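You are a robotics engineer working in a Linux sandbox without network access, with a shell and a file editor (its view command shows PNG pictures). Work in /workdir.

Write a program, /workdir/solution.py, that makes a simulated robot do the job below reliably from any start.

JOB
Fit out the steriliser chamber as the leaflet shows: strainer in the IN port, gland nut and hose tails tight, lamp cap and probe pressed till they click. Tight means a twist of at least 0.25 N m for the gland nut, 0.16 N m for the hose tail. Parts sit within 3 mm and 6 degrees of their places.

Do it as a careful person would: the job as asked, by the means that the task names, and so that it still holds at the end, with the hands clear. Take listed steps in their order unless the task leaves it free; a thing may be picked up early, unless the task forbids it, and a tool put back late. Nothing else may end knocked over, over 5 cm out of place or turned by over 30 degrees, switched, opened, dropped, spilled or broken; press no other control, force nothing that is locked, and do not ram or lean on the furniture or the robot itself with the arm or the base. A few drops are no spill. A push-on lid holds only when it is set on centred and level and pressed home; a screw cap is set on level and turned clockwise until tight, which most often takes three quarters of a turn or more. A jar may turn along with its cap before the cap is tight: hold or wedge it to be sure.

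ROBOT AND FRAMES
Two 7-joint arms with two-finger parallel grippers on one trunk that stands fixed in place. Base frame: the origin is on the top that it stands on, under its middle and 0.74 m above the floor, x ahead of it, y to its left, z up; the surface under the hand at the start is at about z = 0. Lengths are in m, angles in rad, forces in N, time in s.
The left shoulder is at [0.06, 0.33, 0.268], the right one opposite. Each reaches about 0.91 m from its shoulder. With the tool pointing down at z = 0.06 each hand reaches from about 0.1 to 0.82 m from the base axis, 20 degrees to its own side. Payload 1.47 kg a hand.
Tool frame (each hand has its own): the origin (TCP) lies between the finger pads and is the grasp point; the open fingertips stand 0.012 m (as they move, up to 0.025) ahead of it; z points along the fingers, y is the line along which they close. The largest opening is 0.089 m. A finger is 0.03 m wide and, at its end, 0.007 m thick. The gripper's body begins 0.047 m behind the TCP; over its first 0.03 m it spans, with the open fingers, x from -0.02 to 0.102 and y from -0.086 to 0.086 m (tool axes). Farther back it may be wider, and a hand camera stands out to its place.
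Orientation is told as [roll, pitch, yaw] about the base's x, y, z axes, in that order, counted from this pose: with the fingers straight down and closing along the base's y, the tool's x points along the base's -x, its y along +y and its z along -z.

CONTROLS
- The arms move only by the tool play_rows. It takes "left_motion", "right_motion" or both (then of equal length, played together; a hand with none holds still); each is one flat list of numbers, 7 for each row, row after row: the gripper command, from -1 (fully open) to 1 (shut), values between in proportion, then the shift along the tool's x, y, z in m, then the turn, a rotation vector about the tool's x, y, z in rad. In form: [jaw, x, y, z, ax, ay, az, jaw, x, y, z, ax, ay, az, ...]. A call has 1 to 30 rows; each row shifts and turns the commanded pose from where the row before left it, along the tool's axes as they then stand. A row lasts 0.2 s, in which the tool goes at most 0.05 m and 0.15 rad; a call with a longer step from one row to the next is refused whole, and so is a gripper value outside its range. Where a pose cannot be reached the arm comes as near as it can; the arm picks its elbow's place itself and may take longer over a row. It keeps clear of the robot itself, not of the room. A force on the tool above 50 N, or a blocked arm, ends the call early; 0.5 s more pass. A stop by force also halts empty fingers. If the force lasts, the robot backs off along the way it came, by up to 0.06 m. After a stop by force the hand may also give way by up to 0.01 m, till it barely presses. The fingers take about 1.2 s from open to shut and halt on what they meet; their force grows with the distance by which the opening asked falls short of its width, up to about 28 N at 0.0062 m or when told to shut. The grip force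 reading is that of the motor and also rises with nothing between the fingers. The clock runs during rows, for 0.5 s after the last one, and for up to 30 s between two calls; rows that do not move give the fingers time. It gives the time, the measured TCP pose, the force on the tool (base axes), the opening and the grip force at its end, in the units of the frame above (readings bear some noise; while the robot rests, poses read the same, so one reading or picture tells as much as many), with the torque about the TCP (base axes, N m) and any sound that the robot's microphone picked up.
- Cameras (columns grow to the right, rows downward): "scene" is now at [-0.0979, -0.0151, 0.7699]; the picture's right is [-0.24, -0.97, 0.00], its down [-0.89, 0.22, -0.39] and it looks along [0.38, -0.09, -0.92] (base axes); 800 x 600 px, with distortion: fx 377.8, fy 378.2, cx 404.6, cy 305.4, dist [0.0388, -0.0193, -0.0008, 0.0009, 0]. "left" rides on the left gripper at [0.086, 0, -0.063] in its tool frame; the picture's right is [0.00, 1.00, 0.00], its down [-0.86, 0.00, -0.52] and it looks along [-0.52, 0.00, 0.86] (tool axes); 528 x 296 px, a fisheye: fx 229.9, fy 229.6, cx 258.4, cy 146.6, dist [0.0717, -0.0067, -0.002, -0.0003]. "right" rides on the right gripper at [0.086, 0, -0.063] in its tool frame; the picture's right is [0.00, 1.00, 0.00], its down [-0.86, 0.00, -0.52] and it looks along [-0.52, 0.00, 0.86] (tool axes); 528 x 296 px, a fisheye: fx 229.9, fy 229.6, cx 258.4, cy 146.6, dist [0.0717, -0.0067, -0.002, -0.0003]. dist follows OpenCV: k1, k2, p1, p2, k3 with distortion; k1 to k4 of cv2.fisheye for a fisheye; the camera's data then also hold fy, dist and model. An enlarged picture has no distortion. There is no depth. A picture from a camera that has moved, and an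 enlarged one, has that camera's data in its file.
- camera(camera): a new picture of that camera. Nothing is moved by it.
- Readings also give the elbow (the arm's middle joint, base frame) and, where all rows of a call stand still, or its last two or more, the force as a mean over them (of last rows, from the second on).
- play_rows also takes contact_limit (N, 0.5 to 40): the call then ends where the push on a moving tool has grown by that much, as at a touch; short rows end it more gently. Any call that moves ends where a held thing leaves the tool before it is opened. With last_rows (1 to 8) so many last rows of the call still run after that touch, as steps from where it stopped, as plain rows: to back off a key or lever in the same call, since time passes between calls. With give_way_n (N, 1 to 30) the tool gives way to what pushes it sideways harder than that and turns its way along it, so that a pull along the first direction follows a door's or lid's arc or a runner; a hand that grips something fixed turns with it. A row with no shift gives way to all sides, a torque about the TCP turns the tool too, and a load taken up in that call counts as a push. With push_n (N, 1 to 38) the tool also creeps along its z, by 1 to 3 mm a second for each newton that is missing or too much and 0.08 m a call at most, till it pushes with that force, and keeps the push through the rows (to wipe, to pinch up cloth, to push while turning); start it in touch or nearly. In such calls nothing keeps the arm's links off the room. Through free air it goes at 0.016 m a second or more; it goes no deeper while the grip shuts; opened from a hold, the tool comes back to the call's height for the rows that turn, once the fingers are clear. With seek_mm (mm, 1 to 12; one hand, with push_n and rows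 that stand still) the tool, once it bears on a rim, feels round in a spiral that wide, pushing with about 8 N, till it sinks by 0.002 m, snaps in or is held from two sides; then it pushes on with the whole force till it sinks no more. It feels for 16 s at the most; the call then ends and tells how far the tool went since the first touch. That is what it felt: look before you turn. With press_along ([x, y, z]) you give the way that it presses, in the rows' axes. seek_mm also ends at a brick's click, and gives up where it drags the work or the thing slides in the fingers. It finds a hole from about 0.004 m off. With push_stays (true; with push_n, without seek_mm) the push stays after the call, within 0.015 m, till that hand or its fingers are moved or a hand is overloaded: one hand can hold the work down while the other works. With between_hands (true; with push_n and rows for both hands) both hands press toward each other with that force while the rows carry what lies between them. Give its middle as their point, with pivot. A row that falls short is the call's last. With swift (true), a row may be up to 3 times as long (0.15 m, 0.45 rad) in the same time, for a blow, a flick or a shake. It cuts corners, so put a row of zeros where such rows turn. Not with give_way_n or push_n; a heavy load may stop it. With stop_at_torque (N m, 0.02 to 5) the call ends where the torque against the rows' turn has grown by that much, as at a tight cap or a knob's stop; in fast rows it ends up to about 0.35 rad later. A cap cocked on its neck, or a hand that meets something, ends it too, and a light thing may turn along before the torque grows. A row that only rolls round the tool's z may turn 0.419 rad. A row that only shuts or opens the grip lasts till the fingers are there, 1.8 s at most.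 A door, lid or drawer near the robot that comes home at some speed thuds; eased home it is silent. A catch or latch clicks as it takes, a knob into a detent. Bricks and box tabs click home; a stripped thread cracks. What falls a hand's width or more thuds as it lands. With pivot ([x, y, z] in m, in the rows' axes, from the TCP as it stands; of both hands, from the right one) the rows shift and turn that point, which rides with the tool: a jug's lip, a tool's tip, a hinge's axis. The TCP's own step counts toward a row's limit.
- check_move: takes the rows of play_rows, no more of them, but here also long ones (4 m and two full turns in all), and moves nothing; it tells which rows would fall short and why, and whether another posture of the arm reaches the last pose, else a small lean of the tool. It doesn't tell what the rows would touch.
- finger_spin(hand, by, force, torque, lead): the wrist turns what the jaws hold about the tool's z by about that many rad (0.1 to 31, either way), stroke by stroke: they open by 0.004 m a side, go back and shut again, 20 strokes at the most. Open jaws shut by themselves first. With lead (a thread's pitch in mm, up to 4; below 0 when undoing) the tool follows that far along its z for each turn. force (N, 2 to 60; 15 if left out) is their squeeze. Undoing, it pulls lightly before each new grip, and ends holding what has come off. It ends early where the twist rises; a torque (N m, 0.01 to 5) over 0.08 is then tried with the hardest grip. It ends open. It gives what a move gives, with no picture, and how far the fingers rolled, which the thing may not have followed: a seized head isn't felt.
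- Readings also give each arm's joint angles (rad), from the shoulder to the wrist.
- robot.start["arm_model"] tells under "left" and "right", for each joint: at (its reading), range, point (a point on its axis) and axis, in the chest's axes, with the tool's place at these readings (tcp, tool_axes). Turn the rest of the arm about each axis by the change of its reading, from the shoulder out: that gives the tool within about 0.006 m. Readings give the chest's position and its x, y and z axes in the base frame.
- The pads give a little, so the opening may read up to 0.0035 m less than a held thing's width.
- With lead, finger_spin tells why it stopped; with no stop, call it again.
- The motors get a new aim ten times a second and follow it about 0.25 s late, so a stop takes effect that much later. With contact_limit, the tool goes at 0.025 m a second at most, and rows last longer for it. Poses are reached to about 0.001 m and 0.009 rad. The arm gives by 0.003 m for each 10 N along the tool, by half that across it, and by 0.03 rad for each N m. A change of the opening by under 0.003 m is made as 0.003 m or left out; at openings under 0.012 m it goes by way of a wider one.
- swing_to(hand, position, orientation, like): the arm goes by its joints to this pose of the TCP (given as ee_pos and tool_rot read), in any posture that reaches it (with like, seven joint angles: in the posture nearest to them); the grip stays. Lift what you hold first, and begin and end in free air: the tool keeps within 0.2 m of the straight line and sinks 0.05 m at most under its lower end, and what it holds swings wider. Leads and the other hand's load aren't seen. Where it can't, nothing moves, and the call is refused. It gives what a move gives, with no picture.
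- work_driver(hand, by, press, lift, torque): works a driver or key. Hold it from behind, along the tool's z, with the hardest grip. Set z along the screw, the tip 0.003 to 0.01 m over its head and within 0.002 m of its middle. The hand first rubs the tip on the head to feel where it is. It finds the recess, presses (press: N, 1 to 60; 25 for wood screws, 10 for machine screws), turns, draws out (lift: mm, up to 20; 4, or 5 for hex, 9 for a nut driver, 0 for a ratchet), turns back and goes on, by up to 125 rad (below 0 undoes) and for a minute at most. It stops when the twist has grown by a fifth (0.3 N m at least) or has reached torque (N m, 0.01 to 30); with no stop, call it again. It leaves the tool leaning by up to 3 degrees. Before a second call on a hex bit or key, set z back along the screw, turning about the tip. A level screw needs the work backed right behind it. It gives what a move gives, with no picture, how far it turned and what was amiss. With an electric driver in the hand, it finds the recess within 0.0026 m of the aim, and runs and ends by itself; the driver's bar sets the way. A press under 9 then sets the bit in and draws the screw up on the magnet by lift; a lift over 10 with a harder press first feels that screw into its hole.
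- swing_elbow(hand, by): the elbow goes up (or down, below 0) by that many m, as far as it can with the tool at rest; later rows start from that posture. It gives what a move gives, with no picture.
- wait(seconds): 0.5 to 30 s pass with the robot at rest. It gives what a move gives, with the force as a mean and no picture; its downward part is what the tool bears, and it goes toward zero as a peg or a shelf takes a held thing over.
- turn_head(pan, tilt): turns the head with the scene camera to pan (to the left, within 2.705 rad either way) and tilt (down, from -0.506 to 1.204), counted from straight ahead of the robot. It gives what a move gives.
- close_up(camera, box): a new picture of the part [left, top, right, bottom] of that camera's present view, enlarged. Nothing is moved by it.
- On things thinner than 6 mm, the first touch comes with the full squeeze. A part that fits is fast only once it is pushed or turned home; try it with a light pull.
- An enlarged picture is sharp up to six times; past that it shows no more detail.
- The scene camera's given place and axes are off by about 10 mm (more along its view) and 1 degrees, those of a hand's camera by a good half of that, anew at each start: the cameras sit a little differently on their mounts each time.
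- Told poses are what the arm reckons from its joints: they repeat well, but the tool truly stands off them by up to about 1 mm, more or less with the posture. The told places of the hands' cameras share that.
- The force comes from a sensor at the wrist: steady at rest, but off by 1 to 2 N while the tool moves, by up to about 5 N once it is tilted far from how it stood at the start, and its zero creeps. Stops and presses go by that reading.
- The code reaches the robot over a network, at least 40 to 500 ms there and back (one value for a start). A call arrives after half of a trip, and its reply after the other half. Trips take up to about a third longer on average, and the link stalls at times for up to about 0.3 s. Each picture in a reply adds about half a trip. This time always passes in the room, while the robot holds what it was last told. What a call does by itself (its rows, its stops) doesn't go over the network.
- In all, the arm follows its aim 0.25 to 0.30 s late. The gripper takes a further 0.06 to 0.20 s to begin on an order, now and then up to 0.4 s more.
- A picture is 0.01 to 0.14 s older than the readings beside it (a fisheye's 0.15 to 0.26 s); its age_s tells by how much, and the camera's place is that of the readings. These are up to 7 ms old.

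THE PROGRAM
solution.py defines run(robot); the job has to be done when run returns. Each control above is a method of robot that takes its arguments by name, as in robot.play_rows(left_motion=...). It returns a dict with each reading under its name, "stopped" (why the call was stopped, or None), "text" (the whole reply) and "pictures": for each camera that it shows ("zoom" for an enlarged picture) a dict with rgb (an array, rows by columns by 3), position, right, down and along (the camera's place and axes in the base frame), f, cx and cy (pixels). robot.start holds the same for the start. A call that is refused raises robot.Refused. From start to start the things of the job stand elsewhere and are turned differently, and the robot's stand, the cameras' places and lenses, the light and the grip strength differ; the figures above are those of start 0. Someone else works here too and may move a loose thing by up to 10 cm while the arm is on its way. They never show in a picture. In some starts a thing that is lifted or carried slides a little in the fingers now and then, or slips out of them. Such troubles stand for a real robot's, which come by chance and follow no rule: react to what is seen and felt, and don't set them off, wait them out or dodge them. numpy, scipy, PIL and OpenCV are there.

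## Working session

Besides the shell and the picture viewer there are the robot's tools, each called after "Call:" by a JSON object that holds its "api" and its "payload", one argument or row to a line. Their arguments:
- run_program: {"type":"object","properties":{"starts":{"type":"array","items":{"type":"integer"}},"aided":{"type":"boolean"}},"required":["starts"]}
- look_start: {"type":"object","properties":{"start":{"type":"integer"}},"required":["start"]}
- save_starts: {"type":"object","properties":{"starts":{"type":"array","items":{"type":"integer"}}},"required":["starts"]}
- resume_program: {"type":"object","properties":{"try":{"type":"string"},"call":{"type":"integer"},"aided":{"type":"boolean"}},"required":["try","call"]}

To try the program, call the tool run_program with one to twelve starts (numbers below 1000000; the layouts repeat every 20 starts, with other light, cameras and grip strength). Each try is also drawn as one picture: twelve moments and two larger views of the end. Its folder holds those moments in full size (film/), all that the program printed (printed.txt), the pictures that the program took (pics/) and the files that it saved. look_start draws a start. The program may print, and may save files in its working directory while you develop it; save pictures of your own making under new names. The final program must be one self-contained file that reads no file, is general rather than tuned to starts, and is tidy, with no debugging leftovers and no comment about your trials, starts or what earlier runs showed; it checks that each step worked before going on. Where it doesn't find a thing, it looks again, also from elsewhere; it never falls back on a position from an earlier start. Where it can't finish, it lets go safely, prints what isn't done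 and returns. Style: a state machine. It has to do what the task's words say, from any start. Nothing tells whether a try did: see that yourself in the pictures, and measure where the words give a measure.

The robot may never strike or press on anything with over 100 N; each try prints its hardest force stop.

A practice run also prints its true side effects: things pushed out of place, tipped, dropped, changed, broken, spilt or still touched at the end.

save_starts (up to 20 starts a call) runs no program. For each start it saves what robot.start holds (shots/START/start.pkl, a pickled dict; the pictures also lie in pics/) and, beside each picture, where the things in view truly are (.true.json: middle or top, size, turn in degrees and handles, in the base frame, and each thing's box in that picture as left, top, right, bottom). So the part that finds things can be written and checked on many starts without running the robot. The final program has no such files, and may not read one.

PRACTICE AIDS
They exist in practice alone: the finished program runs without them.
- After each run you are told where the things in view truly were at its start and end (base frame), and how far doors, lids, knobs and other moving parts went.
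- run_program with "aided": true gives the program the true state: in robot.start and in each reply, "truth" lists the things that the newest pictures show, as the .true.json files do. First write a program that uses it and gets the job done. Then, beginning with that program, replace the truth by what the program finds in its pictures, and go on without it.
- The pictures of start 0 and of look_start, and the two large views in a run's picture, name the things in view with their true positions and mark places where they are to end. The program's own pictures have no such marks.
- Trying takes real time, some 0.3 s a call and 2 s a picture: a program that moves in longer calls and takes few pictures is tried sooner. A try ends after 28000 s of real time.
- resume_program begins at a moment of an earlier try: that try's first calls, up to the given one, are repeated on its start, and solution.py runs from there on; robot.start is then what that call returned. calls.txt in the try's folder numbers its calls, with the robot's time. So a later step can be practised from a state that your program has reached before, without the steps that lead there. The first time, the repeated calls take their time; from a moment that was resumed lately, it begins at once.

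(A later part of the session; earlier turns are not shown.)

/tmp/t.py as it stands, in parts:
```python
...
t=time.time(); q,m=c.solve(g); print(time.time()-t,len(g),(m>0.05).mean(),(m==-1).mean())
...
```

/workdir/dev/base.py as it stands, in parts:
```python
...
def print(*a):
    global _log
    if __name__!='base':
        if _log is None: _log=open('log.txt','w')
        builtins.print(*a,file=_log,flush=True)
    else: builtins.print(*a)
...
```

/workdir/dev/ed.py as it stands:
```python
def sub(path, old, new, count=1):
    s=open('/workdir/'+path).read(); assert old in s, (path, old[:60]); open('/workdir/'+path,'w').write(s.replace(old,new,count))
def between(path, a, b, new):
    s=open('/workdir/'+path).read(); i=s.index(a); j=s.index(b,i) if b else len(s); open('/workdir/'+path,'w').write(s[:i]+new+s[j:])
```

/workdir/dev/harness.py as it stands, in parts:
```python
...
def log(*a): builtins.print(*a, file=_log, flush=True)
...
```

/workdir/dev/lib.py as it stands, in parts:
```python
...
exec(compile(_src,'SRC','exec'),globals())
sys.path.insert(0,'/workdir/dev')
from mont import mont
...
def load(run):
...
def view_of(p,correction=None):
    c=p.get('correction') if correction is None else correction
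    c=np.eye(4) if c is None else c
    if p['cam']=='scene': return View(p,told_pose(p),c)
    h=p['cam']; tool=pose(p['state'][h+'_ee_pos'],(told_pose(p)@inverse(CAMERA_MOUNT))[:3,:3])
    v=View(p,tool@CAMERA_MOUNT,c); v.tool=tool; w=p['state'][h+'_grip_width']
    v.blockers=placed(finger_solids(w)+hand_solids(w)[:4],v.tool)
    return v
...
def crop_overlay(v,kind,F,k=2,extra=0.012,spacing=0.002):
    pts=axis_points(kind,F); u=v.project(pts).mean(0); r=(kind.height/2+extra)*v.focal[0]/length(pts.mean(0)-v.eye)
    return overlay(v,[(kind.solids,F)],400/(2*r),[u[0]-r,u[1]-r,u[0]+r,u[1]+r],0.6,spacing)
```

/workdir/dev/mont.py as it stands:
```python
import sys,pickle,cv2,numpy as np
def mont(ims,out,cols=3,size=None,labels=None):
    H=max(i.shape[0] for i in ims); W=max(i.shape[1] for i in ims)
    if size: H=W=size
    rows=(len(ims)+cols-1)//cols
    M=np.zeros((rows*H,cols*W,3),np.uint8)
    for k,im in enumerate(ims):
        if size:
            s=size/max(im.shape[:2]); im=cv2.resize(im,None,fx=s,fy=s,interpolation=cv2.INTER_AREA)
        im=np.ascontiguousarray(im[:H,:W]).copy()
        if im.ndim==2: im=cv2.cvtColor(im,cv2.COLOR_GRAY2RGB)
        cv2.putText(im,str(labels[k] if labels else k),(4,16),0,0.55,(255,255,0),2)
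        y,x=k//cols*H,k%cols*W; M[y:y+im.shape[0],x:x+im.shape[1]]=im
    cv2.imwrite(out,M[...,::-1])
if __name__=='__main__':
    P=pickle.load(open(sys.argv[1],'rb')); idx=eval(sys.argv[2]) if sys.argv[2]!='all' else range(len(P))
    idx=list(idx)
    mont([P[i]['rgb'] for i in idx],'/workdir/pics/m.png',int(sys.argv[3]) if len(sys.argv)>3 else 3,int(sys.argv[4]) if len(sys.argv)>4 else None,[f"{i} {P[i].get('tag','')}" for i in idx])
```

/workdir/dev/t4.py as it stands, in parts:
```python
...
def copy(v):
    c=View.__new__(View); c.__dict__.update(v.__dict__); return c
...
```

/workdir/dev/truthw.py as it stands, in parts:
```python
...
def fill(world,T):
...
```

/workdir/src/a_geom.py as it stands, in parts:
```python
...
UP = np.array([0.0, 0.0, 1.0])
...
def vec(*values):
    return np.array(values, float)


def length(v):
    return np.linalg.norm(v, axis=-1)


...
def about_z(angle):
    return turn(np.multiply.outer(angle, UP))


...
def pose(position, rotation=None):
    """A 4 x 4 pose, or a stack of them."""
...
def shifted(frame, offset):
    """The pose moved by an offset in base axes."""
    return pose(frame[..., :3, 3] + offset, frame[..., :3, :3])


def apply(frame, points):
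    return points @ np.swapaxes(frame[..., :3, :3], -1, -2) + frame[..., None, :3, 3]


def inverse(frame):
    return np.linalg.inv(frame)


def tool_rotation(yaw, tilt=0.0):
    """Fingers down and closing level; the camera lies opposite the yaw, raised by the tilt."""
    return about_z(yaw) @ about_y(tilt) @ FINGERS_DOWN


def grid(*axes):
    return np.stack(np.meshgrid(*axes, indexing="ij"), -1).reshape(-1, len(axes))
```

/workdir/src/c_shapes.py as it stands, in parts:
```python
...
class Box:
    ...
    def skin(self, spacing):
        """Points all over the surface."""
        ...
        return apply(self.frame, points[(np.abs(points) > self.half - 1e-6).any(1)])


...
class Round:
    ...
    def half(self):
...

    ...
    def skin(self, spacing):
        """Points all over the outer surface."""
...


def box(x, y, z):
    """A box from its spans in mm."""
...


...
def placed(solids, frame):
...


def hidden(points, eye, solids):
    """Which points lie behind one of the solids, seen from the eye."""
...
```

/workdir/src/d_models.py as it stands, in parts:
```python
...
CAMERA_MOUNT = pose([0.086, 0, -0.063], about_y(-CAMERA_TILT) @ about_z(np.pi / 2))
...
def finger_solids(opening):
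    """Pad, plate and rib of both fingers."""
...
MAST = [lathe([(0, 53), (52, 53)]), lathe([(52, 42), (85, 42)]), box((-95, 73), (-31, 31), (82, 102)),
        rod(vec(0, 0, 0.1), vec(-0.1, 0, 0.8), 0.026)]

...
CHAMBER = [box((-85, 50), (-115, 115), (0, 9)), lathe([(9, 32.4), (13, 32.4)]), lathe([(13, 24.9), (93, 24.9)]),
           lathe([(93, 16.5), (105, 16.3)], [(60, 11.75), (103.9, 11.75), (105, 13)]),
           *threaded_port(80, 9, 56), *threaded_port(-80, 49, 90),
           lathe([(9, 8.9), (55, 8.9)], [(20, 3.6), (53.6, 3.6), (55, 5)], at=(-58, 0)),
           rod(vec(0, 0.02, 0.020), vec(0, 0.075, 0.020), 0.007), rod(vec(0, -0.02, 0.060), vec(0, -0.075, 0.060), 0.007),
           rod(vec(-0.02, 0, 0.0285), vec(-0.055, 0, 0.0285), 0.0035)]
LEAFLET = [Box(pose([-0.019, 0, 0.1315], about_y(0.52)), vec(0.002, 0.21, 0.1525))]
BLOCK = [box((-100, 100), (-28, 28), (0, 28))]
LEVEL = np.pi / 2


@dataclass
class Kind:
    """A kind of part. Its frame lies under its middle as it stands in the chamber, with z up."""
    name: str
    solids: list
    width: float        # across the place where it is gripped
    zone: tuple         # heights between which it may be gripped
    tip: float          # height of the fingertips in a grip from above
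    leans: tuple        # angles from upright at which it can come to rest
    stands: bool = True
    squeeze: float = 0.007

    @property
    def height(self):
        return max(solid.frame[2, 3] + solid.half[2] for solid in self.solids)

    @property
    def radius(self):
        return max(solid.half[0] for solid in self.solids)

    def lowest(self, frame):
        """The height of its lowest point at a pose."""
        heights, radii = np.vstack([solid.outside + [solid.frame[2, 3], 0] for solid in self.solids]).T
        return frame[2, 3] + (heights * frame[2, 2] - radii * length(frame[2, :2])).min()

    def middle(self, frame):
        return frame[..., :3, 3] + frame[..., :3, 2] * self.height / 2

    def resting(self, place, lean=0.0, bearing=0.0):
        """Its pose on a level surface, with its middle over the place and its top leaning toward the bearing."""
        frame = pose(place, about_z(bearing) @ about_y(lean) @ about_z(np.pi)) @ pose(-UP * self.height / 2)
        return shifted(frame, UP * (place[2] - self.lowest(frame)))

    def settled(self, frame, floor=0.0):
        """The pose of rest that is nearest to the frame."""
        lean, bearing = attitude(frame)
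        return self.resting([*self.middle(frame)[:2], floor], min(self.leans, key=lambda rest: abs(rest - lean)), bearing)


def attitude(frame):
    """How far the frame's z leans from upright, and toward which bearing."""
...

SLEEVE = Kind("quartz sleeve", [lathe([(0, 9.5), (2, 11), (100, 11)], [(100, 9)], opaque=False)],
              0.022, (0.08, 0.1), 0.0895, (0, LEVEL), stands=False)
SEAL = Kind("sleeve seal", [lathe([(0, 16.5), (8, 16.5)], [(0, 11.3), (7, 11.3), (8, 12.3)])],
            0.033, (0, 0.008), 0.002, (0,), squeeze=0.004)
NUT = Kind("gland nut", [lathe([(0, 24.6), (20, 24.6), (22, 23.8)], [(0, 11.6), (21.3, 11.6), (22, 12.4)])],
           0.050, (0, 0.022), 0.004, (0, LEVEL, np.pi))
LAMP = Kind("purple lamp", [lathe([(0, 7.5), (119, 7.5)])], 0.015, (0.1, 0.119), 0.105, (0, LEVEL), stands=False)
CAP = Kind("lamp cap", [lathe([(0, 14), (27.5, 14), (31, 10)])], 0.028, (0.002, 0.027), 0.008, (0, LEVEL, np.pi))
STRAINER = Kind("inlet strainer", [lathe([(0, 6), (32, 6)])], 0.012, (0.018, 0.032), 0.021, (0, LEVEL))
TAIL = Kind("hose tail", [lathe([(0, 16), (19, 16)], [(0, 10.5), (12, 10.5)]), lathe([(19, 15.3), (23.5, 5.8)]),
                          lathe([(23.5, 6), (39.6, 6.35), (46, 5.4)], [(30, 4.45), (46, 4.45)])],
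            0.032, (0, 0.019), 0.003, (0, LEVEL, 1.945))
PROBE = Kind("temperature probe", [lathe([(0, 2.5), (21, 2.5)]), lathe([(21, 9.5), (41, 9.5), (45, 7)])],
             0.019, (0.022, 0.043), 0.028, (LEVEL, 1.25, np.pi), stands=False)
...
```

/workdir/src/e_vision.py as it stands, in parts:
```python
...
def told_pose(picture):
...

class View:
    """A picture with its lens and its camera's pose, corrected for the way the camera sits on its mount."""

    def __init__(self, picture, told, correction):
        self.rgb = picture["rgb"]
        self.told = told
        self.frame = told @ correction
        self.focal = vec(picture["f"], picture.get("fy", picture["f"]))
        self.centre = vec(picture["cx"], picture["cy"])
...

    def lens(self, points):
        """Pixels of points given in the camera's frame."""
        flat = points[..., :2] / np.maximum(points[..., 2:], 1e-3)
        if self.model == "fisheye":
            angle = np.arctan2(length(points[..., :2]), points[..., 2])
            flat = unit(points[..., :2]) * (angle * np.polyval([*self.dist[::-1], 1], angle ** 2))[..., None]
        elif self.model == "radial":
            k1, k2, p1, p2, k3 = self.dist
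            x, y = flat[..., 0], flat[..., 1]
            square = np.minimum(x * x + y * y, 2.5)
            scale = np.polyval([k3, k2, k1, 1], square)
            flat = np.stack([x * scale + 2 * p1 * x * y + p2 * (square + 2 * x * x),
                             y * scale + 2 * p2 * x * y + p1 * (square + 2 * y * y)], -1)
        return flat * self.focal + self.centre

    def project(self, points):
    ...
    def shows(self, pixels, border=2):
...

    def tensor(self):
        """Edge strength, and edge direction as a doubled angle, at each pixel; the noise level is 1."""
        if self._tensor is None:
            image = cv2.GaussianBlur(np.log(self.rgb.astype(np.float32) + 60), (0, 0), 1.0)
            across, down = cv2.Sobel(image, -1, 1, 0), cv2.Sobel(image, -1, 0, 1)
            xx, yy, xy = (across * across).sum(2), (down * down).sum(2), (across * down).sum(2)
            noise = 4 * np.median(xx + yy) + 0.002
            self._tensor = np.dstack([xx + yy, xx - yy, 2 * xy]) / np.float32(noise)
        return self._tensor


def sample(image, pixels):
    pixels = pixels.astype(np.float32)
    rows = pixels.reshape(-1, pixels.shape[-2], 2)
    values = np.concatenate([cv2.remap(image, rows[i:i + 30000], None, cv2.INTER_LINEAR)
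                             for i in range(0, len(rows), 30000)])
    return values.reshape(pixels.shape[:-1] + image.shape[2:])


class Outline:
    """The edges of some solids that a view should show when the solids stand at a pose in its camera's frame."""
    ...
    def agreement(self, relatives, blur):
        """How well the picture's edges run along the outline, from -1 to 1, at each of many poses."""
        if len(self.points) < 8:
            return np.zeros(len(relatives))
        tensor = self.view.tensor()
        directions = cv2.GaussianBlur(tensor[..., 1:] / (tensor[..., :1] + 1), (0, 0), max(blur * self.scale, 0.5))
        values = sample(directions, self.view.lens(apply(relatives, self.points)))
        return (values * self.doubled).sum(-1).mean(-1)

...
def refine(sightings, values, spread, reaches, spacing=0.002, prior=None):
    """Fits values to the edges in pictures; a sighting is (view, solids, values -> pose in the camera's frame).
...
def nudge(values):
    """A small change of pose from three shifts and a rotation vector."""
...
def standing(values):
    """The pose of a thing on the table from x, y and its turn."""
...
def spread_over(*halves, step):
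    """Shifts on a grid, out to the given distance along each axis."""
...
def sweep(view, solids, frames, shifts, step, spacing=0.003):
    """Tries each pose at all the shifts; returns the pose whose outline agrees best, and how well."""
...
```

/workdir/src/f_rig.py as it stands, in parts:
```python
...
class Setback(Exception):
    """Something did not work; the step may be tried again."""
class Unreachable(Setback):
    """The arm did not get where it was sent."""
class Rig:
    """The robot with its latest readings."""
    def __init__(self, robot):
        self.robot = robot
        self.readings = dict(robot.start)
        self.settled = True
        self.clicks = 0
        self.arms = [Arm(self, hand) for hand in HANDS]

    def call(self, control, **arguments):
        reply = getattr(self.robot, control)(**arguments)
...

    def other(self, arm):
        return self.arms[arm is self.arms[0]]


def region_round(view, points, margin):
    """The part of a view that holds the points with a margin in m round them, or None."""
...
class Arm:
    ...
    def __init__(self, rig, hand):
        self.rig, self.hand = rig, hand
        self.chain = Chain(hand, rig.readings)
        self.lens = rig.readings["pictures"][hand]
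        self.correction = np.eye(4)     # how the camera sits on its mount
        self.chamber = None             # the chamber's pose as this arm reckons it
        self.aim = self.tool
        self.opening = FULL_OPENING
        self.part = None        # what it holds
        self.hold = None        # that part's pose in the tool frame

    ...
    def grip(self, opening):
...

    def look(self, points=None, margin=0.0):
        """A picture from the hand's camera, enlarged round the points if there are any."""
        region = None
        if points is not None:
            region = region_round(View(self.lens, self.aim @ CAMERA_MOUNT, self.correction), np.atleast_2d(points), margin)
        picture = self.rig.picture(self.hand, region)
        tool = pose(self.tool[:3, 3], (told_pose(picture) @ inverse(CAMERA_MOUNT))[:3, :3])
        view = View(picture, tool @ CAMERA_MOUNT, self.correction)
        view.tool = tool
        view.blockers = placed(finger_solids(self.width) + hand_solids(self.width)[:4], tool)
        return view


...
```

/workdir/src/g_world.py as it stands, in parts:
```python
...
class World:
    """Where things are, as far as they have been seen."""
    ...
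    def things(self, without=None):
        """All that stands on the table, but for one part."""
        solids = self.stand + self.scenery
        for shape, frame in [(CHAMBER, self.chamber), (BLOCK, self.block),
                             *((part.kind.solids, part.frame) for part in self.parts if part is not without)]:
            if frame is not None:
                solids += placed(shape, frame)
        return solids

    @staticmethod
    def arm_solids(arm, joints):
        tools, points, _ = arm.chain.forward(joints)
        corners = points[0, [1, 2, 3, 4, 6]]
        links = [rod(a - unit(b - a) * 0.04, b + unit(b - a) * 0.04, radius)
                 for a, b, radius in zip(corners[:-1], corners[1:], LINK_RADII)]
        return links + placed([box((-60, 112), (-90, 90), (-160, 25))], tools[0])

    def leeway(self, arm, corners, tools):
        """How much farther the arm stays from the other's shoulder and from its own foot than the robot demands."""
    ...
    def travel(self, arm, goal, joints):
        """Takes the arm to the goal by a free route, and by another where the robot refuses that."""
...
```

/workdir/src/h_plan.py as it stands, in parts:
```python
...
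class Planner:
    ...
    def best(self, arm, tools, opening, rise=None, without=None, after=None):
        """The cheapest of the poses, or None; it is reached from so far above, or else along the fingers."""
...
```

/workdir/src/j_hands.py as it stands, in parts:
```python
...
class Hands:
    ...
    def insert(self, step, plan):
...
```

```bash
cd /workdir && cat > /tmp/p1.py <<'E'
import sys; sys.path.insert(0,'/workdir/dev')
from ed import *
V='src/e_vision.py'
between(V,'class View:','    def lens(self, points):','''@dataclass
class Calibration:
    """How a camera sits on its mount, and the tones in which it shows white."""
    correction: np.ndarray = field(default_factory=lambda: np.eye(4))
    white: np.ndarray = field(default_factory=lambda: np.zeros(3))


class View:
    """A picture with its lens and its camera's corrected pose."""

    def __init__(self, picture, told, calibration):
        self.rgb = picture["rgb"]
        self.told, self.calibration = told, calibration
        self.frame = told @ calibration.correction
        self.focal = vec(picture["f"], picture.get("fy", picture["f"]))
        self.centre = vec(picture["cx"], picture["cy"])
        self.model, self.dist = picture.get("model"), picture.get("dist")
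        self.size = vec(*self.rgb.shape[1::-1])
        self.blockers = []
        self.filtered = {}

    @property
    def eye(self):
        return self.frame[:3, 3]

    def behind(self, solids):
        """The same view with more things that may hide others."""
        view = copy.copy(self)
        view.blockers = [*self.blockers, *solids]
        return view

''')
between(V,'    def tensor(self):','def sample(image','''    def visible(self, points):
        shown = self.shows(self.project(points))
        shown[shown] = ~hidden(points[shown], self.eye, self.blockers)
        return shown

    def uncovered(self):
        """1 at the pixels that none of the blockers covers, else 0."""
        mask = np.ones(self.rgb.shape[:2], np.float32)
        for solid in self.blockers:
            points = (solid.skin(0.04) - self.eye) @ self.frame[:3, :3]
            if solid.opaque and (points[:, 2] > 0.01).any():
                pixels = np.clip(self.lens(points[points[:, 2] > 0.01]), -2e4, 2e4).astype(np.int32)
                cv2.fillConvexPoly(mask, cv2.convexHull(pixels), 0)
        return mask

    def tensor(self):
        """Edge strength, and edge direction as a doubled angle, at each pixel; the noise level is 1."""
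        if "tensor" not in self.filtered:
            image = cv2.GaussianBlur(np.log(self.rgb.astype(np.float32) + 60), (0, 0), 1.0)
            across, down = cv2.Sobel(image, -1, 1, 0), cv2.Sobel(image, -1, 0, 1)
            xx, yy, xy = (across * across).sum(2), (down * down).sum(2), (across * down).sum(2)
            noise = 4 * np.median(xx + yy) + 0.002
            self.filtered["tensor"] = np.dstack([xx + yy, xx - yy, 2 * xy]) / np.float32(noise)
        return self.filtered["tensor"]

    def directions(self, blur):
        """The direction of clear edges, blurred by about so many pixels."""
        blur = 1.3 ** round(math.log(max(blur, 0.5), 1.3))
        if blur not in self.filtered:
            tensor = self.tensor()
            self.filtered[blur] = cv2.GaussianBlur(tensor[..., 1:] / (tensor[..., :1] + 1), (0, 0), blur)
        return self.filtered[blur]

    def tones(self):
        """Red against blue, green against both, and brightness, at each pixel."""
        if "tones" not in self.filtered:
            red, green, blue = cv2.split(np.log(cv2.blur(self.rgb, (3, 3)).astype(np.float32) + 12))
            self.filtered["tones"] = np.dstack([red - blue, green - (red + blue) / 2, (red + green + blue) / 3])
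        return self.filtered["tones"]

    def likeness(self, colour):
        """How well each pixel lies within the colour's ranges of tones, from 0 to 1."""
        if colour not in self.filtered:
            low, high = np.transpose(colour) + self.calibration.white
            outside = np.maximum(np.maximum(low - self.tones(), self.tones() - high), 0) / vec(0.07, 0.04, 0.25)
            self.filtered[colour] = np.exp(-(outside ** 2).sum(2)).astype(np.float32)
        return self.filtered[colour]

    def at(self, image, points):
        """The values of an image of this view where the points appear."""
        return sample(image, self.project(points)[None])[0]


''')
sub(V,'''        tensor = self.view.tensor()
        directions = cv2.GaussianBlur(tensor[..., 1:] / (tensor[..., :1] + 1), (0, 0), max(blur * self.scale, 0.5))
        values = sample(directions, self.view.lens(apply(relatives, self.points)))
''','''        values = sample(self.view.directions(blur * self.scale), self.view.lens(apply(relatives, self.points)))
''')
R='src/f_rig.py'
sub(R,'''        self.correction = np.eye(4)     # how the camera sits on its mount
        self.chamber = None             # the chamber's pose as this arm reckons it
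''','''        self.calibration = Calibration()
        self.chamber = None     # the chamber's pose as this arm reckons it
''')
sub(R,'CAMERA_MOUNT, self.correction), np.atleast','CAMERA_MOUNT, self.calibration), np.atleast')
sub(R,'view = View(picture, tool @ CAMERA_MOUNT, self.correction)','view = View(picture, tool @ CAMERA_MOUNT, self.calibration)')
sub(R,'''        self.clicks = 0
''','''        self.clicks = 0
        self.calibration = Calibration()    # of the scene camera
        self.overview = None
''')
sub(R,'''    def other(self, arm):''','''    def look(self, points=None, margin=0.0):
        """A picture from the scene camera, enlarged round the points if there are any."""
        region = None
        if points is not None:
            region = region_round(View(self.overview, told_pose(self.overview), self.calibration), np.atleast_2d(points), margin)
        picture = self.picture("scene", region)
        if region is None:
            self.overview = picture
        return View(picture, told_pose(picture), self.calibration)

    def other(self, arm):''')
M='src/d_models.py'
sub(M,'''LEVEL = np.pi / 2
''','''BLOCK_HOLES = {"quartz sleeve": 0.075, "purple lamp": 0.020}
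CARTON = [box((-75, 75), (-65, 65), (0, 115))]
LEVEL = np.pi / 2

# Colours are ranges of red against blue, of green against both, and of brightness, told from the chamber's white plate.
MAT = ((-0.5, -0.18), (-0.04, 0.03), (-2.0, -0.1))
BROWN = ((0.4, 0.75), (0.0, 0.1), (-1.4, -0.3))
CLEAR = ((-0.35, 0.4), (-0.03, 0.07), (-1.2, -0.3))
RED = ((0.7, 1.4), (-0.7, -0.42), (-2.0, -0.4))
BLUE = ((-1.45, -0.78), (-0.07, 0.08), (-2.0, -0.3))
PURPLE = ((-0.25, 0.1), (-0.16, -0.08), (-1.0, -0.1))
BLACK = ((-0.2, 0.04), (-0.03, 0.02), (-2.4, -1.15))
GREEN = ((-0.45, -0.15), (0.14, 0.6), (-2.0, -0.5))
GREY = ((-0.16, -0.03), (-0.03, 0.01), (-1.5, -0.5))
YELLOW = ((0.75, 1.8), (0.27, 0.7), (-1.3, 0.0))
''')
sub(M,'''    name: str
    solids: list
    width''','''    name: str
    colour: tuple
    solids: list
    width''')
for n,c in (('quartz sleeve','CLEAR'),('sleeve seal','RED'),('gland nut','BLUE'),('purple lamp','PURPLE'),('lamp cap','BLACK'),('inlet strainer','GREEN'),('hose tail','GREY'),('temperature probe','YELLOW')):
    sub(M,f'Kind("{n}", ',f'Kind("{n}", {c}, ')
L='dev/lib.py'
sub(L,"    c=np.eye(4) if c is None else c\n","    c=Calibration(np.eye(4) if c is None else c, p['white'] if p.get('white') is not None else np.zeros(3))\n")
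E
python3 /tmp/p1.py; cat dev/ed.py; cd dev; cat > f1.py <<'E'
from lib import *
DS=pickle.load(open('DS.pkl','rb')); CH=pickle.load(open('CH.pkl','rb'))
for st in range(10):
    P,ch,T,_=DS[st]; v=view_of(P[0],np.eye(4)); t0=time.time()
    L=[t for t in T if t['name']=='leaflet'][0]
    f,s=sweep(v,LEAFLET,[standing([0.6,-0.05,a]) for a in np.arange(-0.3,0.31,0.04)],spread_over(0.2,0.32,0,step=0.006),0.006,0.012)
    print(st,'leaf',round(s,2),((f[:2,3]-L['centre'][:2])*1e3).round(),round(math.degrees(math.atan2(f[1,0],f[0,0]))-90-L['yaw']),round(time.time()-t0,1),end=' | ')
    t0=time.time(); v=v.behind(placed(LEAFLET,f))
    f,s=sweep(v,CHAMBER,[standing([0.32,-0.03,a]) for a in np.arange(-0.2,0.21,0.05)],spread_over(0.17,0.3,0,step=0.004),0.004,0.01)
    print('chamber',round(s,2),((f-ch)[:2,3]*1e3).round(),round(math.degrees(math.atan2(f[1,0],f[0,0]))),round(time.time()-t0,1))
E
python3 f1.py
```

```text
def sub(path, old, new, count=1):
    s=open('/workdir/'+path).read(); assert old in s, (path, old[:60]); open('/workdir/'+path,'w').write(s.replace(old,new,count))
def between(path, a, b, new):
    s=open('/workdir/'+path).read(); i=s.index(a); j=s.index(b,i) if b else len(s); open('/workdir/'+path,'w').write(s[:i]+new+s[j:])
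0 leaf 0.78 [4. 4.] -1 2.8 | chamber 0.61 [-0.  0.] 0 6.4
1 leaf 0.72 [20.  1.] 0 2.3 | chamber 0.54 [ 10. -10.] 0 7.1
2 leaf 0.76 [ 5. -7.] 0 2.9 | chamber 0.53 [-2. -8.] 0 7.6
3 leaf 0.74 [28.  3.] 0 2.9 | chamber 0.56 [18.  0.] 0 7.8
4 leaf 0.72 [23.  5.] -3 3.3 | chamber 0.55 [10.  2.] -3 7.2
5 leaf 0.78 [3. 4.] 2 3.2 | chamber 0.52 [ 3. -0.] 0 7.6
6 leaf 0.75 [ 1. -3.] 0 4.4 | chamber 0.56 [-9. -2.] 0 8.0
7 leaf 0.85 [-9. 10.] 0 2.6 | chamber 0.59 [-12.   9.] 0 7.2
8 leaf 0.81 [0. 4.] 0 2.8 | chamber 0.59 [-1.  2.] 0 7.6
9 leaf 0.55 [ 39. -23.] 0 2.8 | chamber 0.48 [  8. -28.] 0 7.6
```

```bash
cd /workdir && cat > src/i_eyes.py <<'E'


# ---------------------------------------------------------------- looking closely

RECOGNISED = 0.3


class Missing(Setback):
    """The part is not where it was thought to be."""


def axis_points(kind, frame):
    return apply(frame, np.outer([0, kind.height], UP))


def yaw_of(frame):
    return math.atan2(frame[1, 0], frame[0, 0])


def resemblance(view, kind, frame):
    """How well the picture shows such a part at the pose, by its outline and its colour, from 0 to 1."""
    relative = inverse(view.frame) @ frame
    outline = Outline(view, kind.solids, relative, 0.001).agreement(relative[None], 0.0005)[0]
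    body = max(kind.solids, key=lambda solid: solid.half.prod()).at(frame)
    skin = body.skin(0.003)
    skin = skin[view.behind([body]).visible(skin)]
    if not len(skin):
        return 0.0
    colour = view.at(view.likeness(kind.colour), skin + 0.15 * (body.frame[:3, 3] - skin)).mean()
    return float(outline * min(0.3 + 1.4 * colour, 1))


def recognise(view, kind, frames, reach):
    """Fits a resting part to the picture, within reach of one of the poses; returns its pose and the resemblance."""
    found, _ = sweep(view, kind.solids, frames, spread_over(reach, reach, 0, step=0.002), 0.002, 0.002)
    middle = kind.middle(found)

    def moved(values):
        return pose(middle + values[:3], about_z(values[3])) @ shifted(found, -middle)
    values, _ = refine([(view, kind.solids, lambda v: inverse(view.frame) @ moved(v))], np.zeros(4),
                       vec(0.005, 0.005, 0.0005, 0.15), [0.0025, 0.0015, 0.001, 0.0007], 0.001)
    return moved(values * [1, 1, 0, 1]), resemblance(view, kind, moved(values))


def white_of(view, chamber):
    """The tones in which a view shows the chamber's plate."""
    points = apply(chamber, spread_over(0.06, 0.105, 0, step=0.005) + vec(-0.0175, 0, 0.009))
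    return np.median(view.at(view.tones(), points[view.behind(placed(CHAMBER[1:], chamber)).visible(points)]), 0)


class Eyes:
    def __init__(self, world, planner):
        self.world, self.planner = world, planner

    def vantage(self, arm, target, yaws, tilts, distance):
        """A pose from which the arm's camera looks at the target, or None."""
        cameras = np.array([tool_rotation(yaw, tilt) for yaw in yaws for tilt in tilts]) @ CAMERA_MOUNT[:3, :3]
        tools = pose(target - distance * cameras[:, :, 2], cameras) @ inverse(CAMERA_MOUNT)
        return self.planner.best(arm, tools, max(arm.opening, arm.width), 0.0)

    def face(self, arm, target, yaws, tilts, distance):
        reach = self.vantage(arm, target, yaws, tilts, distance)
        if not reach:
            raise Unreachable(f"the {arm.hand} hand cannot get to where it should look from")
        self.world.travel(arm, reach.tool, reach.joints)

    def calibrate(self, arm):
        """Finds how the camera sits, from the fingers and the chamber seen from two sides."""
        spread = vec(0.03, 0.03, 0.2, 0.005, 0.005, 0.008, 0.01, 0.01, 0.01)
        prior = np.r_[self.world.chamber[:2, 3], yaw_of(self.world.chamber), np.zeros(6)]
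        values, sightings, side = prior.copy(), [], arm.chain.side
        arm.calibration = Calibration()

        def see(view, solids, relative):
            view.frame = view.told @ nudge(values[3:])
            sightings.append((view, solids, relative))

        for yaws, tilts, distance, opening in ((vec(0, -0.25 * side), (0.4,), 0.28, 0.03),
                                               (side * vec(1.3, 1.6), (0, -0.2), 0.24, 0.01)):
            target, first = vec(*values[:2], 0.05), not sightings
            arm.grip(opening)
            self.face(arm, target, yaws, tilts, distance)
            view, fingers = arm.look(target, 0.13), finger_solids(arm.width)
            close = arm.look(apply(arm.aim, UP[None] * 0.012), 0.04)
            close.blockers = close.blockers[len(fingers):]
            if first:
                shifts = spread_over(0.014, 0.014, 0.024, step=0.002) @ close.frame[:3, :3].T
                found, _ = sweep(close, fingers, [close.tool], shifts, 0.002, 0.002)
                values[3:6] = (close.tool - found)[:3, 3] @ close.frame[:3, :3]
            see(close, fingers, lambda v: inverse(CAMERA_MOUNT @ nudge(v[3:])))
            values, _ = refine(sightings, values, spread, [0.002, 0.001], prior=prior)
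            see(view, CHAMBER, lambda v, told=view.told: inverse(told @ nudge(v[3:])) @ standing(v))
            if first:
                turned = [standing(prior[:3] + UP * yaw) for yaw in np.arange(-0.12, 0.13, 0.03)]
                found, _ = sweep(view, CHAMBER, turned, spread_over(0.052, 0.052, 0, step=0.004), 0.004, 0.005)
                values[:3] = *found[:2, 3], yaw_of(found)
            values, share = refine(sightings, values, spread, [0.005, 0.003, 0.002, 0.001, 0.0008], prior=prior)
        if share < 0.35:
            raise Setback(f"the {arm.hand} camera does not show the chamber as expected")
        view.frame = view.told @ nudge(values[3:])
        arm.chamber = self.world.chamber = standing(values)
        arm.calibration = Calibration(nudge(values[3:]), white_of(view, arm.chamber))
        return share

    def locate(self, arm, part, reach=0.018):
        """Looks closely for a part near where it is thought to rest; notes its pose and tells if it is there."""
        kind, frame = part.kind, part.frame
        view = arm.look(axis_points(kind, frame), kind.radius + reach + 0.005).behind(self.world.things(part))
        lean, bearing = attitude(frame)
        place = vec(*part.middle[:2], kind.lowest(frame))
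        found, score = recognise(view, kind, kind.rests(place, [lean], bearing + np.arange(-4, 5) * 0.1), reach)
        if score < 1.5 * RECOGNISED and not part.in_block:
            found, score = max((found, score), recognise(view, kind, kind.rests(place), reach), key=lambda pair: pair[1])
        if score > RECOGNISED:
            part.frame = found
        self.last_score = score
        return score > RECOGNISED
E
cat > src/j_scout.py <<'E'


# ---------------------------------------------------------------- finding things on the table

CELL = 0.003
TABLE_X, TABLE_Y = np.arange(-0.09, 0.7, CELL), np.arange(-0.75, 0.55, CELL)
TABLE = grid(TABLE_X, TABLE_Y, [0.0])


def peaks(view, image, height, size, count):
    """Places on the table over which an image of the view is strongest, in patches of about that size."""
    chart = view.at(image, TABLE + UP * height).reshape(len(TABLE_X), -1)
    chart = ndimage.gaussian_filter(chart, size / 3 / CELL)
    tops = np.flatnonzero((chart == ndimage.maximum_filter(chart, int(size / CELL) | 1)) & (chart > 0.06))
    return TABLE[tops[np.argsort(-chart.flat[tops])[:count]]]


def find_standing(view, solids, places, yaws, reach, step):
    """A large thing that stands within reach of one of the places; returns its pose and its outline's agreement."""
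    frames = [standing([*place[:2], yaw]) for place in places for yaw in yaws]
    found, _ = sweep(view, solids, frames, spread_over(*reach, 0, step=step), step, 2.5 * step)
    values, _ = refine([(view, solids, lambda v: inverse(view.frame) @ standing(v))], [*found[:2, 3], yaw_of(found)],
                       vec(0.02, 0.02, 0.1), [2 * step, step, 0.003], 0.005)
    relative = inverse(view.frame) @ standing(values)
    return standing(values), Outline(view, solids, relative, 0.005).agreement(relative[None], 0.002)[0]


def sight_parts(view, kind, world):
    """All that looks like such a part in a view: (resemblance, pose)."""
    edges = view.tensor()[..., 0]
    busy = np.minimum(3 * cv2.GaussianBlur(edges / (edges + 4), (0, 0), 4), 1)
    image = view.likeness(kind.colour) * busy * view.uncovered()
    sightings = []
    for spot in peaks(view, image, kind.radius, kind.width, 4):
        spot[2] = world.floor(spot)
        frame, score = recognise(view, kind, kind.rests(spot), 0.01 + kind.height / 4)
        sightings.append((score, frame))
    return sightings
E
python3 - <<'E'
import sys; sys.path.insert(0,'/workdir/dev')
from ed import *
sub('src/d_models.py','''    def settled(self''','''    def rests(self, place, leans=None, bearings=None):
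        """Its poses of rest over the place; by default all of them."""
        if bearings is None:
            bearings = np.linspace(0, 2 * np.pi, max(24, int(self.height / 0.003)), endpoint=False)
        return [self.resting(place, lean, bearing) for lean in leans or self.leans
                for bearing in (bearings if math.sin(lean) > 0.1 else [0])]

    def settled(self''')
sub('src/d_models.py','''    @property
    def middle(self):
        return self.kind''','''    @property
    def in_block(self):
        return self.upright and self.kind.name in BLOCK_HOLES

    @property
    def middle(self):
        return self.kind''')
sub('src/g_world.py','''    @staticmethod
    def arm_solids''','''    def floor(self, spot):
        """The height of the surface at a spot: that of the chamber's plate, of the block or of the table."""
        for solid, frame in ((CHAMBER[0], self.chamber), (BLOCK[0], self.block)):
            if frame is not None and solid.at(frame).distance(vec(*spot[:2], solid.half[2])) < 0:
                return 2 * solid.half[2]
        return 0.0

    @staticmethod
    def arm_solids''')
E
cd dev; cat > f2.py <<'E'
from lib import *
DS=pickle.load(open('DS.pkl','rb'))
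class R:
    def __init__(s,st): s.start=pickle.load(open(f'/workdir/shots/{st}/start.pkl','rb'))
def setup(st):
    P,ch,T,_=DS[st]; rig=Rig(R(st)); rig.readings.update(P[0]['state']); w=World(rig); fill(w,T); w.chamber=ch
    truth=[(p.kind,p.frame) for p in w.parts]
    for p in w.parts: p.frame=None
    for cam,i in (('scene',13),('left',16),('right',20)):
        wh=white_of(view_of(P[i]),ch)
        for p in P:
            if p['cam']==cam: p['white']=wh
    return P,w,truth
if __name__=='__main__':
  rows=[]
  for st in eval(sys.argv[1]):
    P,w,truth=setup(st); t0=time.time()
    arms=[s for a in w.rig.arms for s in w.arm_solids(a,a.joints)[:4]]
    base=w.stand+w.scenery+placed(CHAMBER[1:],w.chamber)
    for i in (1,2,3,4,5,6,8,9,11,12):
        v=view_of(P[i]).behind(base+(arms if i<7 else []))
        for k in (SEAL,NUT,CAP,STRAINER,TAIL,PROBE):
            for s,f in sight_parts(v,k,w):
                d,j=min((length(k.middle(f)-kk.middle(F)),j) for j,(kk,F) in enumerate(truth) if kk is k)
                rows.append((st,i,k.name,j,s,d,length(f[:3,2]-truth[j][1][:3,2]),k.middle(f)))
    print(st,round(time.time()-t0),end=': ')
    for j,(k,F) in enumerate(truth):
        if k in(SLEEVE,LAMP): continue
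        g=[r for r in rows if r[0]==st and r[3]==j and r[5]<0.015]; b=[r[4] for r in rows if r[0]==st and r[2]==k.name and r[5]>=0.015]
        g=max(g,key=lambda r:r[4]) if g else None
        print(k.name.split()[-1][:4],'%.2f(%.0f%s)'%(g[4],g[5]*1e3,'!' if g[6]>0.15 else '') if g else '--','/%.2f'%max(b,default=0),end=' ')
    print(flush=True)
  pickle.dump(rows,open(f'rows{st}.pkl','wb'))
E
export OMP_NUM_THREADS=1; python3 f2.py "range(5)" > /tmp/a.txt 2>&1 & python3 f2.py "range(5,10)" > /tmp/b.txt 2>&1; wait; cat /tmp/a.txt /tmp/b.txt
```

```text
Traceback (most recent call last):
  File "/workdir/dev/f2.py", line 23, in <module>
    for s,f in sight_parts(v,k,w):
               ~~~~~~~~~~~^^^^^^^
  File "SRC", line 1520, in sight_parts
  File "SRC", line 1498, in peaks
  File "SRC", line 592, in at
  File "SRC", line 598, in sample
cv2.error: OpenCV(4.12.0) /io/opencv/modules/imgproc/src/imgwarp.cpp:1713: error: (-215:Assertion failed) dst.cols < SHRT_MAX && dst.rows < SHRT_MAX && src.cols < SHRT_MAX && src.rows < SHRT_MAX in function 'remap'

Traceback (most recent call last):
  File "/workdir/dev/f2.py", line 23, in <module>
    for s,f in sight_parts(v,k,w):
               ~~~~~~~~~~~^^^^^^^
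  File "SRC", line 1520, in sight_parts
  File "SRC", line 1498, in peaks
  File "SRC", line 592, in at
  File "SRC", line 598, in sample
cv2.error: OpenCV(4.12.0) /io/opencv/modules/imgproc/src/imgwarp.cpp:1713: error: (-215:Assertion failed) dst.cols < SHRT_MAX && dst.rows < SHRT_MAX && src.cols < SHRT_MAX && src.rows < SHRT_MAX in function 'remap'
```

```bash
cd /workdir && git init -q 2>/dev/null; mv src/j_hands.py src/k_hands.py; sed -i 's/return sample(image, self.project(points)\[None\])\[0\]/return sample(image, self.project(points)[:, None])[:, 0]/' src/e_vision.py; rm -rf .git; cd dev; export OMP_NUM_THREADS=1; python3 f2.py "range(5)" > /tmp/a.txt 2>&1 & python3 f2.py "range(5,10)" > /tmp/b.txt 2>&1; wait; cat /tmp/a.txt /tmp/b.txt
```

```text
0 9: seal -- /0.00 nut 0.87(0) /0.00 cap 0.91(4!) /0.68 stra -- /0.00 tail 0.20(5!) /0.40 tail -- /0.40 prob 0.36(3!) /0.00 
1 15: seal -- /0.00 nut 0.90(1) /0.00 cap -- /0.73 stra -- /0.00 tail -- /0.92 tail 0.46(1) /0.92 prob -- /0.00 
2 11: seal -- /0.00 nut -- /0.00 cap -- /0.60 stra -- /0.00 tail -- /0.33 tail -- /0.33 prob -- /0.00 
3 12: seal -- /0.00 nut -- /0.00 cap 0.93(3!) /0.42 stra -- /0.00 tail -- /0.46 tail 0.46(3!) /0.46 prob -- /0.00 
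4 26: seal -- /0.00 nut 0.81(2!) /0.00 cap 0.88(2!) /0.34 stra 0.00(14) /0.00 tail -- /0.39 tail -- /0.39 prob -- /0.00 
5 14: seal 0.96(1) /0.00 nut 0.88(0) /0.00 cap 0.88(3!) /0.47 stra -- /0.00 tail 0.57(1) /0.57 tail 0.41(5!) /0.57 prob -- /0.00 
6 21: seal 0.00(10) /0.00 nut 0.91(1) /0.00 cap 0.90(4!) /0.73 stra 0.82(1) /0.00 tail -- /0.47 tail -- /0.47 prob -- /0.00 
7 12: seal -- /0.00 nut 0.83(1) /0.00 cap 0.90(2!) /0.78 stra -- /0.00 tail 0.35(15!) /0.47 tail -- /0.47 prob -- /0.46 
8 15: seal 0.18(12) /0.00 nut -- /0.08 cap 0.90(4!) /0.73 stra -- /0.00 tail -- /0.50 tail 0.46(4) /0.50 prob -- /0.00 
9 23: seal -- /0.00 nut 0.67(6!) /0.00 cap 0.92(0) /0.47 stra -- /0.00 tail -- /0.51 tail 0.57(2) /0.51 prob -- /0.00 
```

```bash
cd /workdir/dev; cat > f3.py <<'E'
from f2 import *
P,w,truth=setup(2)
arms=[s for a in w.rig.arms for s in w.arm_solids(a,a.joints)[:4]]
base=w.stand+w.scenery+placed(CHAMBER[1:],w.chamber); ims=[]
for i in (0,2,3,1,4,12):
    v=view_of(P[i]).behind(base+(arms if i<7 else [])); m=v.uncovered()[...,None]
    ims.append((v.rgb*(0.5+0.5*m)+(1-m)*vec(70,0,0)).astype(np.uint8))
mont(ims,'../pics/m.png',3,440)
E
python3 f3.py
```

```text
(no output)
```

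View /workdir/pics/m.png

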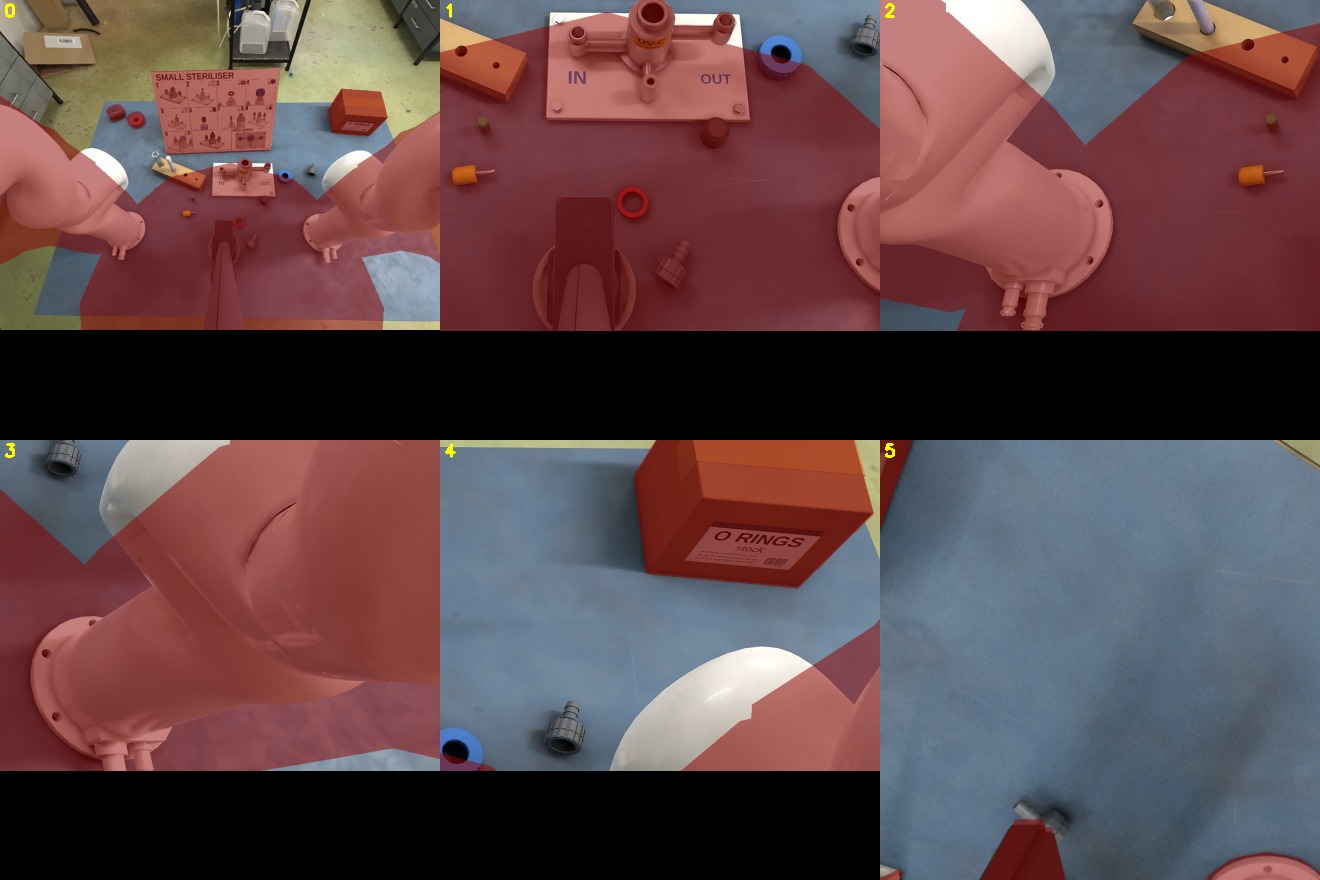

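```bash
cd /workdir && sed -i 's/rod(vec(0, 0, 0.1), vec(-0.1, 0, 0.8), 0.026)/rod(vec(0, 0, 0.1), vec(-0.2, 0, 0.75), 0.027)/' src/d_models.py; cd dev; export OMP_NUM_THREADS=1; python3 f2.py "range(5)" > /tmp/a.txt 2>&1 & python3 f2.py "range(5,10)" > /tmp/b.txt 2>&1; wait; cat /tmp/a.txt /tmp/b.txt
```

```text
0 27: seal 0.95(1) /0.43 nut 0.87(0) /0.00 cap 0.91(4!) /0.68 stra -- /0.05 tail 0.35(7!) /0.46 tail -- /0.46 prob 0.36(3!) /0.47 
1 29: seal 0.95(2) /0.45 nut 0.90(1) /0.00 cap 0.92(3!) /0.73 stra 0.85(2) /0.00 tail 0.24(15!) /0.92 tail 0.46(2) /0.92 prob 0.21(1) /0.55 
2 25: seal 0.96(0) /0.00 nut 0.86(1) /0.25 cap 0.76(1) /0.60 stra 0.85(0) /0.00 tail 0.32(13!) /0.33 tail 0.63(2) /0.33 prob 0.50(0) /0.00 
3 25: seal 0.93(0) /0.25 nut 0.85(0) /0.00 cap 0.93(3!) /0.66 stra 0.85(1) /0.00 tail 0.66(1) /0.46 tail 0.46(3!) /0.46 prob 0.67(0) /0.00 
4 27: seal 0.94(1) /0.27 nut 0.85(1) /0.00 cap 0.88(2!) /0.45 stra 0.86(3) /0.00 tail 0.62(2) /0.48 tail -- /0.48 prob 0.64(2) /0.00 
5 33: seal 0.96(1) /0.00 nut 0.88(0) /0.00 cap 0.88(3!) /0.54 stra 0.83(2) /0.00 tail 0.57(1) /0.57 tail 0.59(1) /0.57 prob 0.52(2) /0.54 
6 25: seal 0.95(1) /0.43 nut 0.91(1) /0.50 cap 0.90(4!) /0.73 stra 0.87(1) /0.00 tail 0.33(3!) /0.47 tail 0.55(1) /0.47 prob 0.63(13!) /0.00 
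7 31: seal 0.95(1) /0.00 nut 0.83(1) /0.00 cap 0.90(2!) /0.78 stra 0.86(1) /0.00 tail 0.35(15!) /0.47 tail 0.34(6) /0.47 prob 0.56(1) /0.46 
8 26: seal 0.93(1) /0.42 nut 0.81(1) /0.08 cap 0.90(4!) /0.73 stra 0.83(0) /0.00 tail 0.61(2) /0.50 tail 0.46(4) /0.50 prob 0.51(3!) /0.18 
9 22: seal 0.92(1) /0.20 nut 0.82(2) /0.00 cap 0.92(0) /0.71 stra 0.73(1) /0.00 tail 0.48(3) /0.51 tail 0.57(2) /0.51 prob 0.51(2) /0.00 
```

```bash
cd /workdir/dev; cat > f4.py <<'E'
from f2 import *
k=KINDS[sys.argv[1]]; ims=[];labs=[]
for st in eval(sys.argv[2]):
    P,w,truth=setup(st)
    arms=[s for a in w.rig.arms for s in w.arm_solids(a,a.joints)[:4]]
    base=w.stand+w.scenery+placed(CHAMBER[1:],w.chamber); R=[]
    for i in (1,2,3,4,5,6,8,9,11,12):
        v=view_of(P[i]).behind(base+(arms if i<7 else []))
        for s,f in sight_parts(v,k,w): R.append((s,f,v,i))
    R.sort(key=lambda r:-r[0])
    for s,f,v,i in R[:int(sys.argv[3])]:
        d,F=min(((length(k.middle(f)-kk.middle(F)),F) for kk,F in truth if kk is k),key=lambda x:x[0])
        ims.append(crop_overlay(v,k,f,spacing=0.003)); labs.append(f'{st}/{i} {s:.2f} d{d*1e3:.0f} t{resemblance(v,k,F):.2f}')
mont(ims,'../pics/m.png',int(sys.argv[3])*2,190,labs)
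E
python3 f4.py "hose tail" "[0,1,2,4,6,7]" 4
```

```text
(no output)
```

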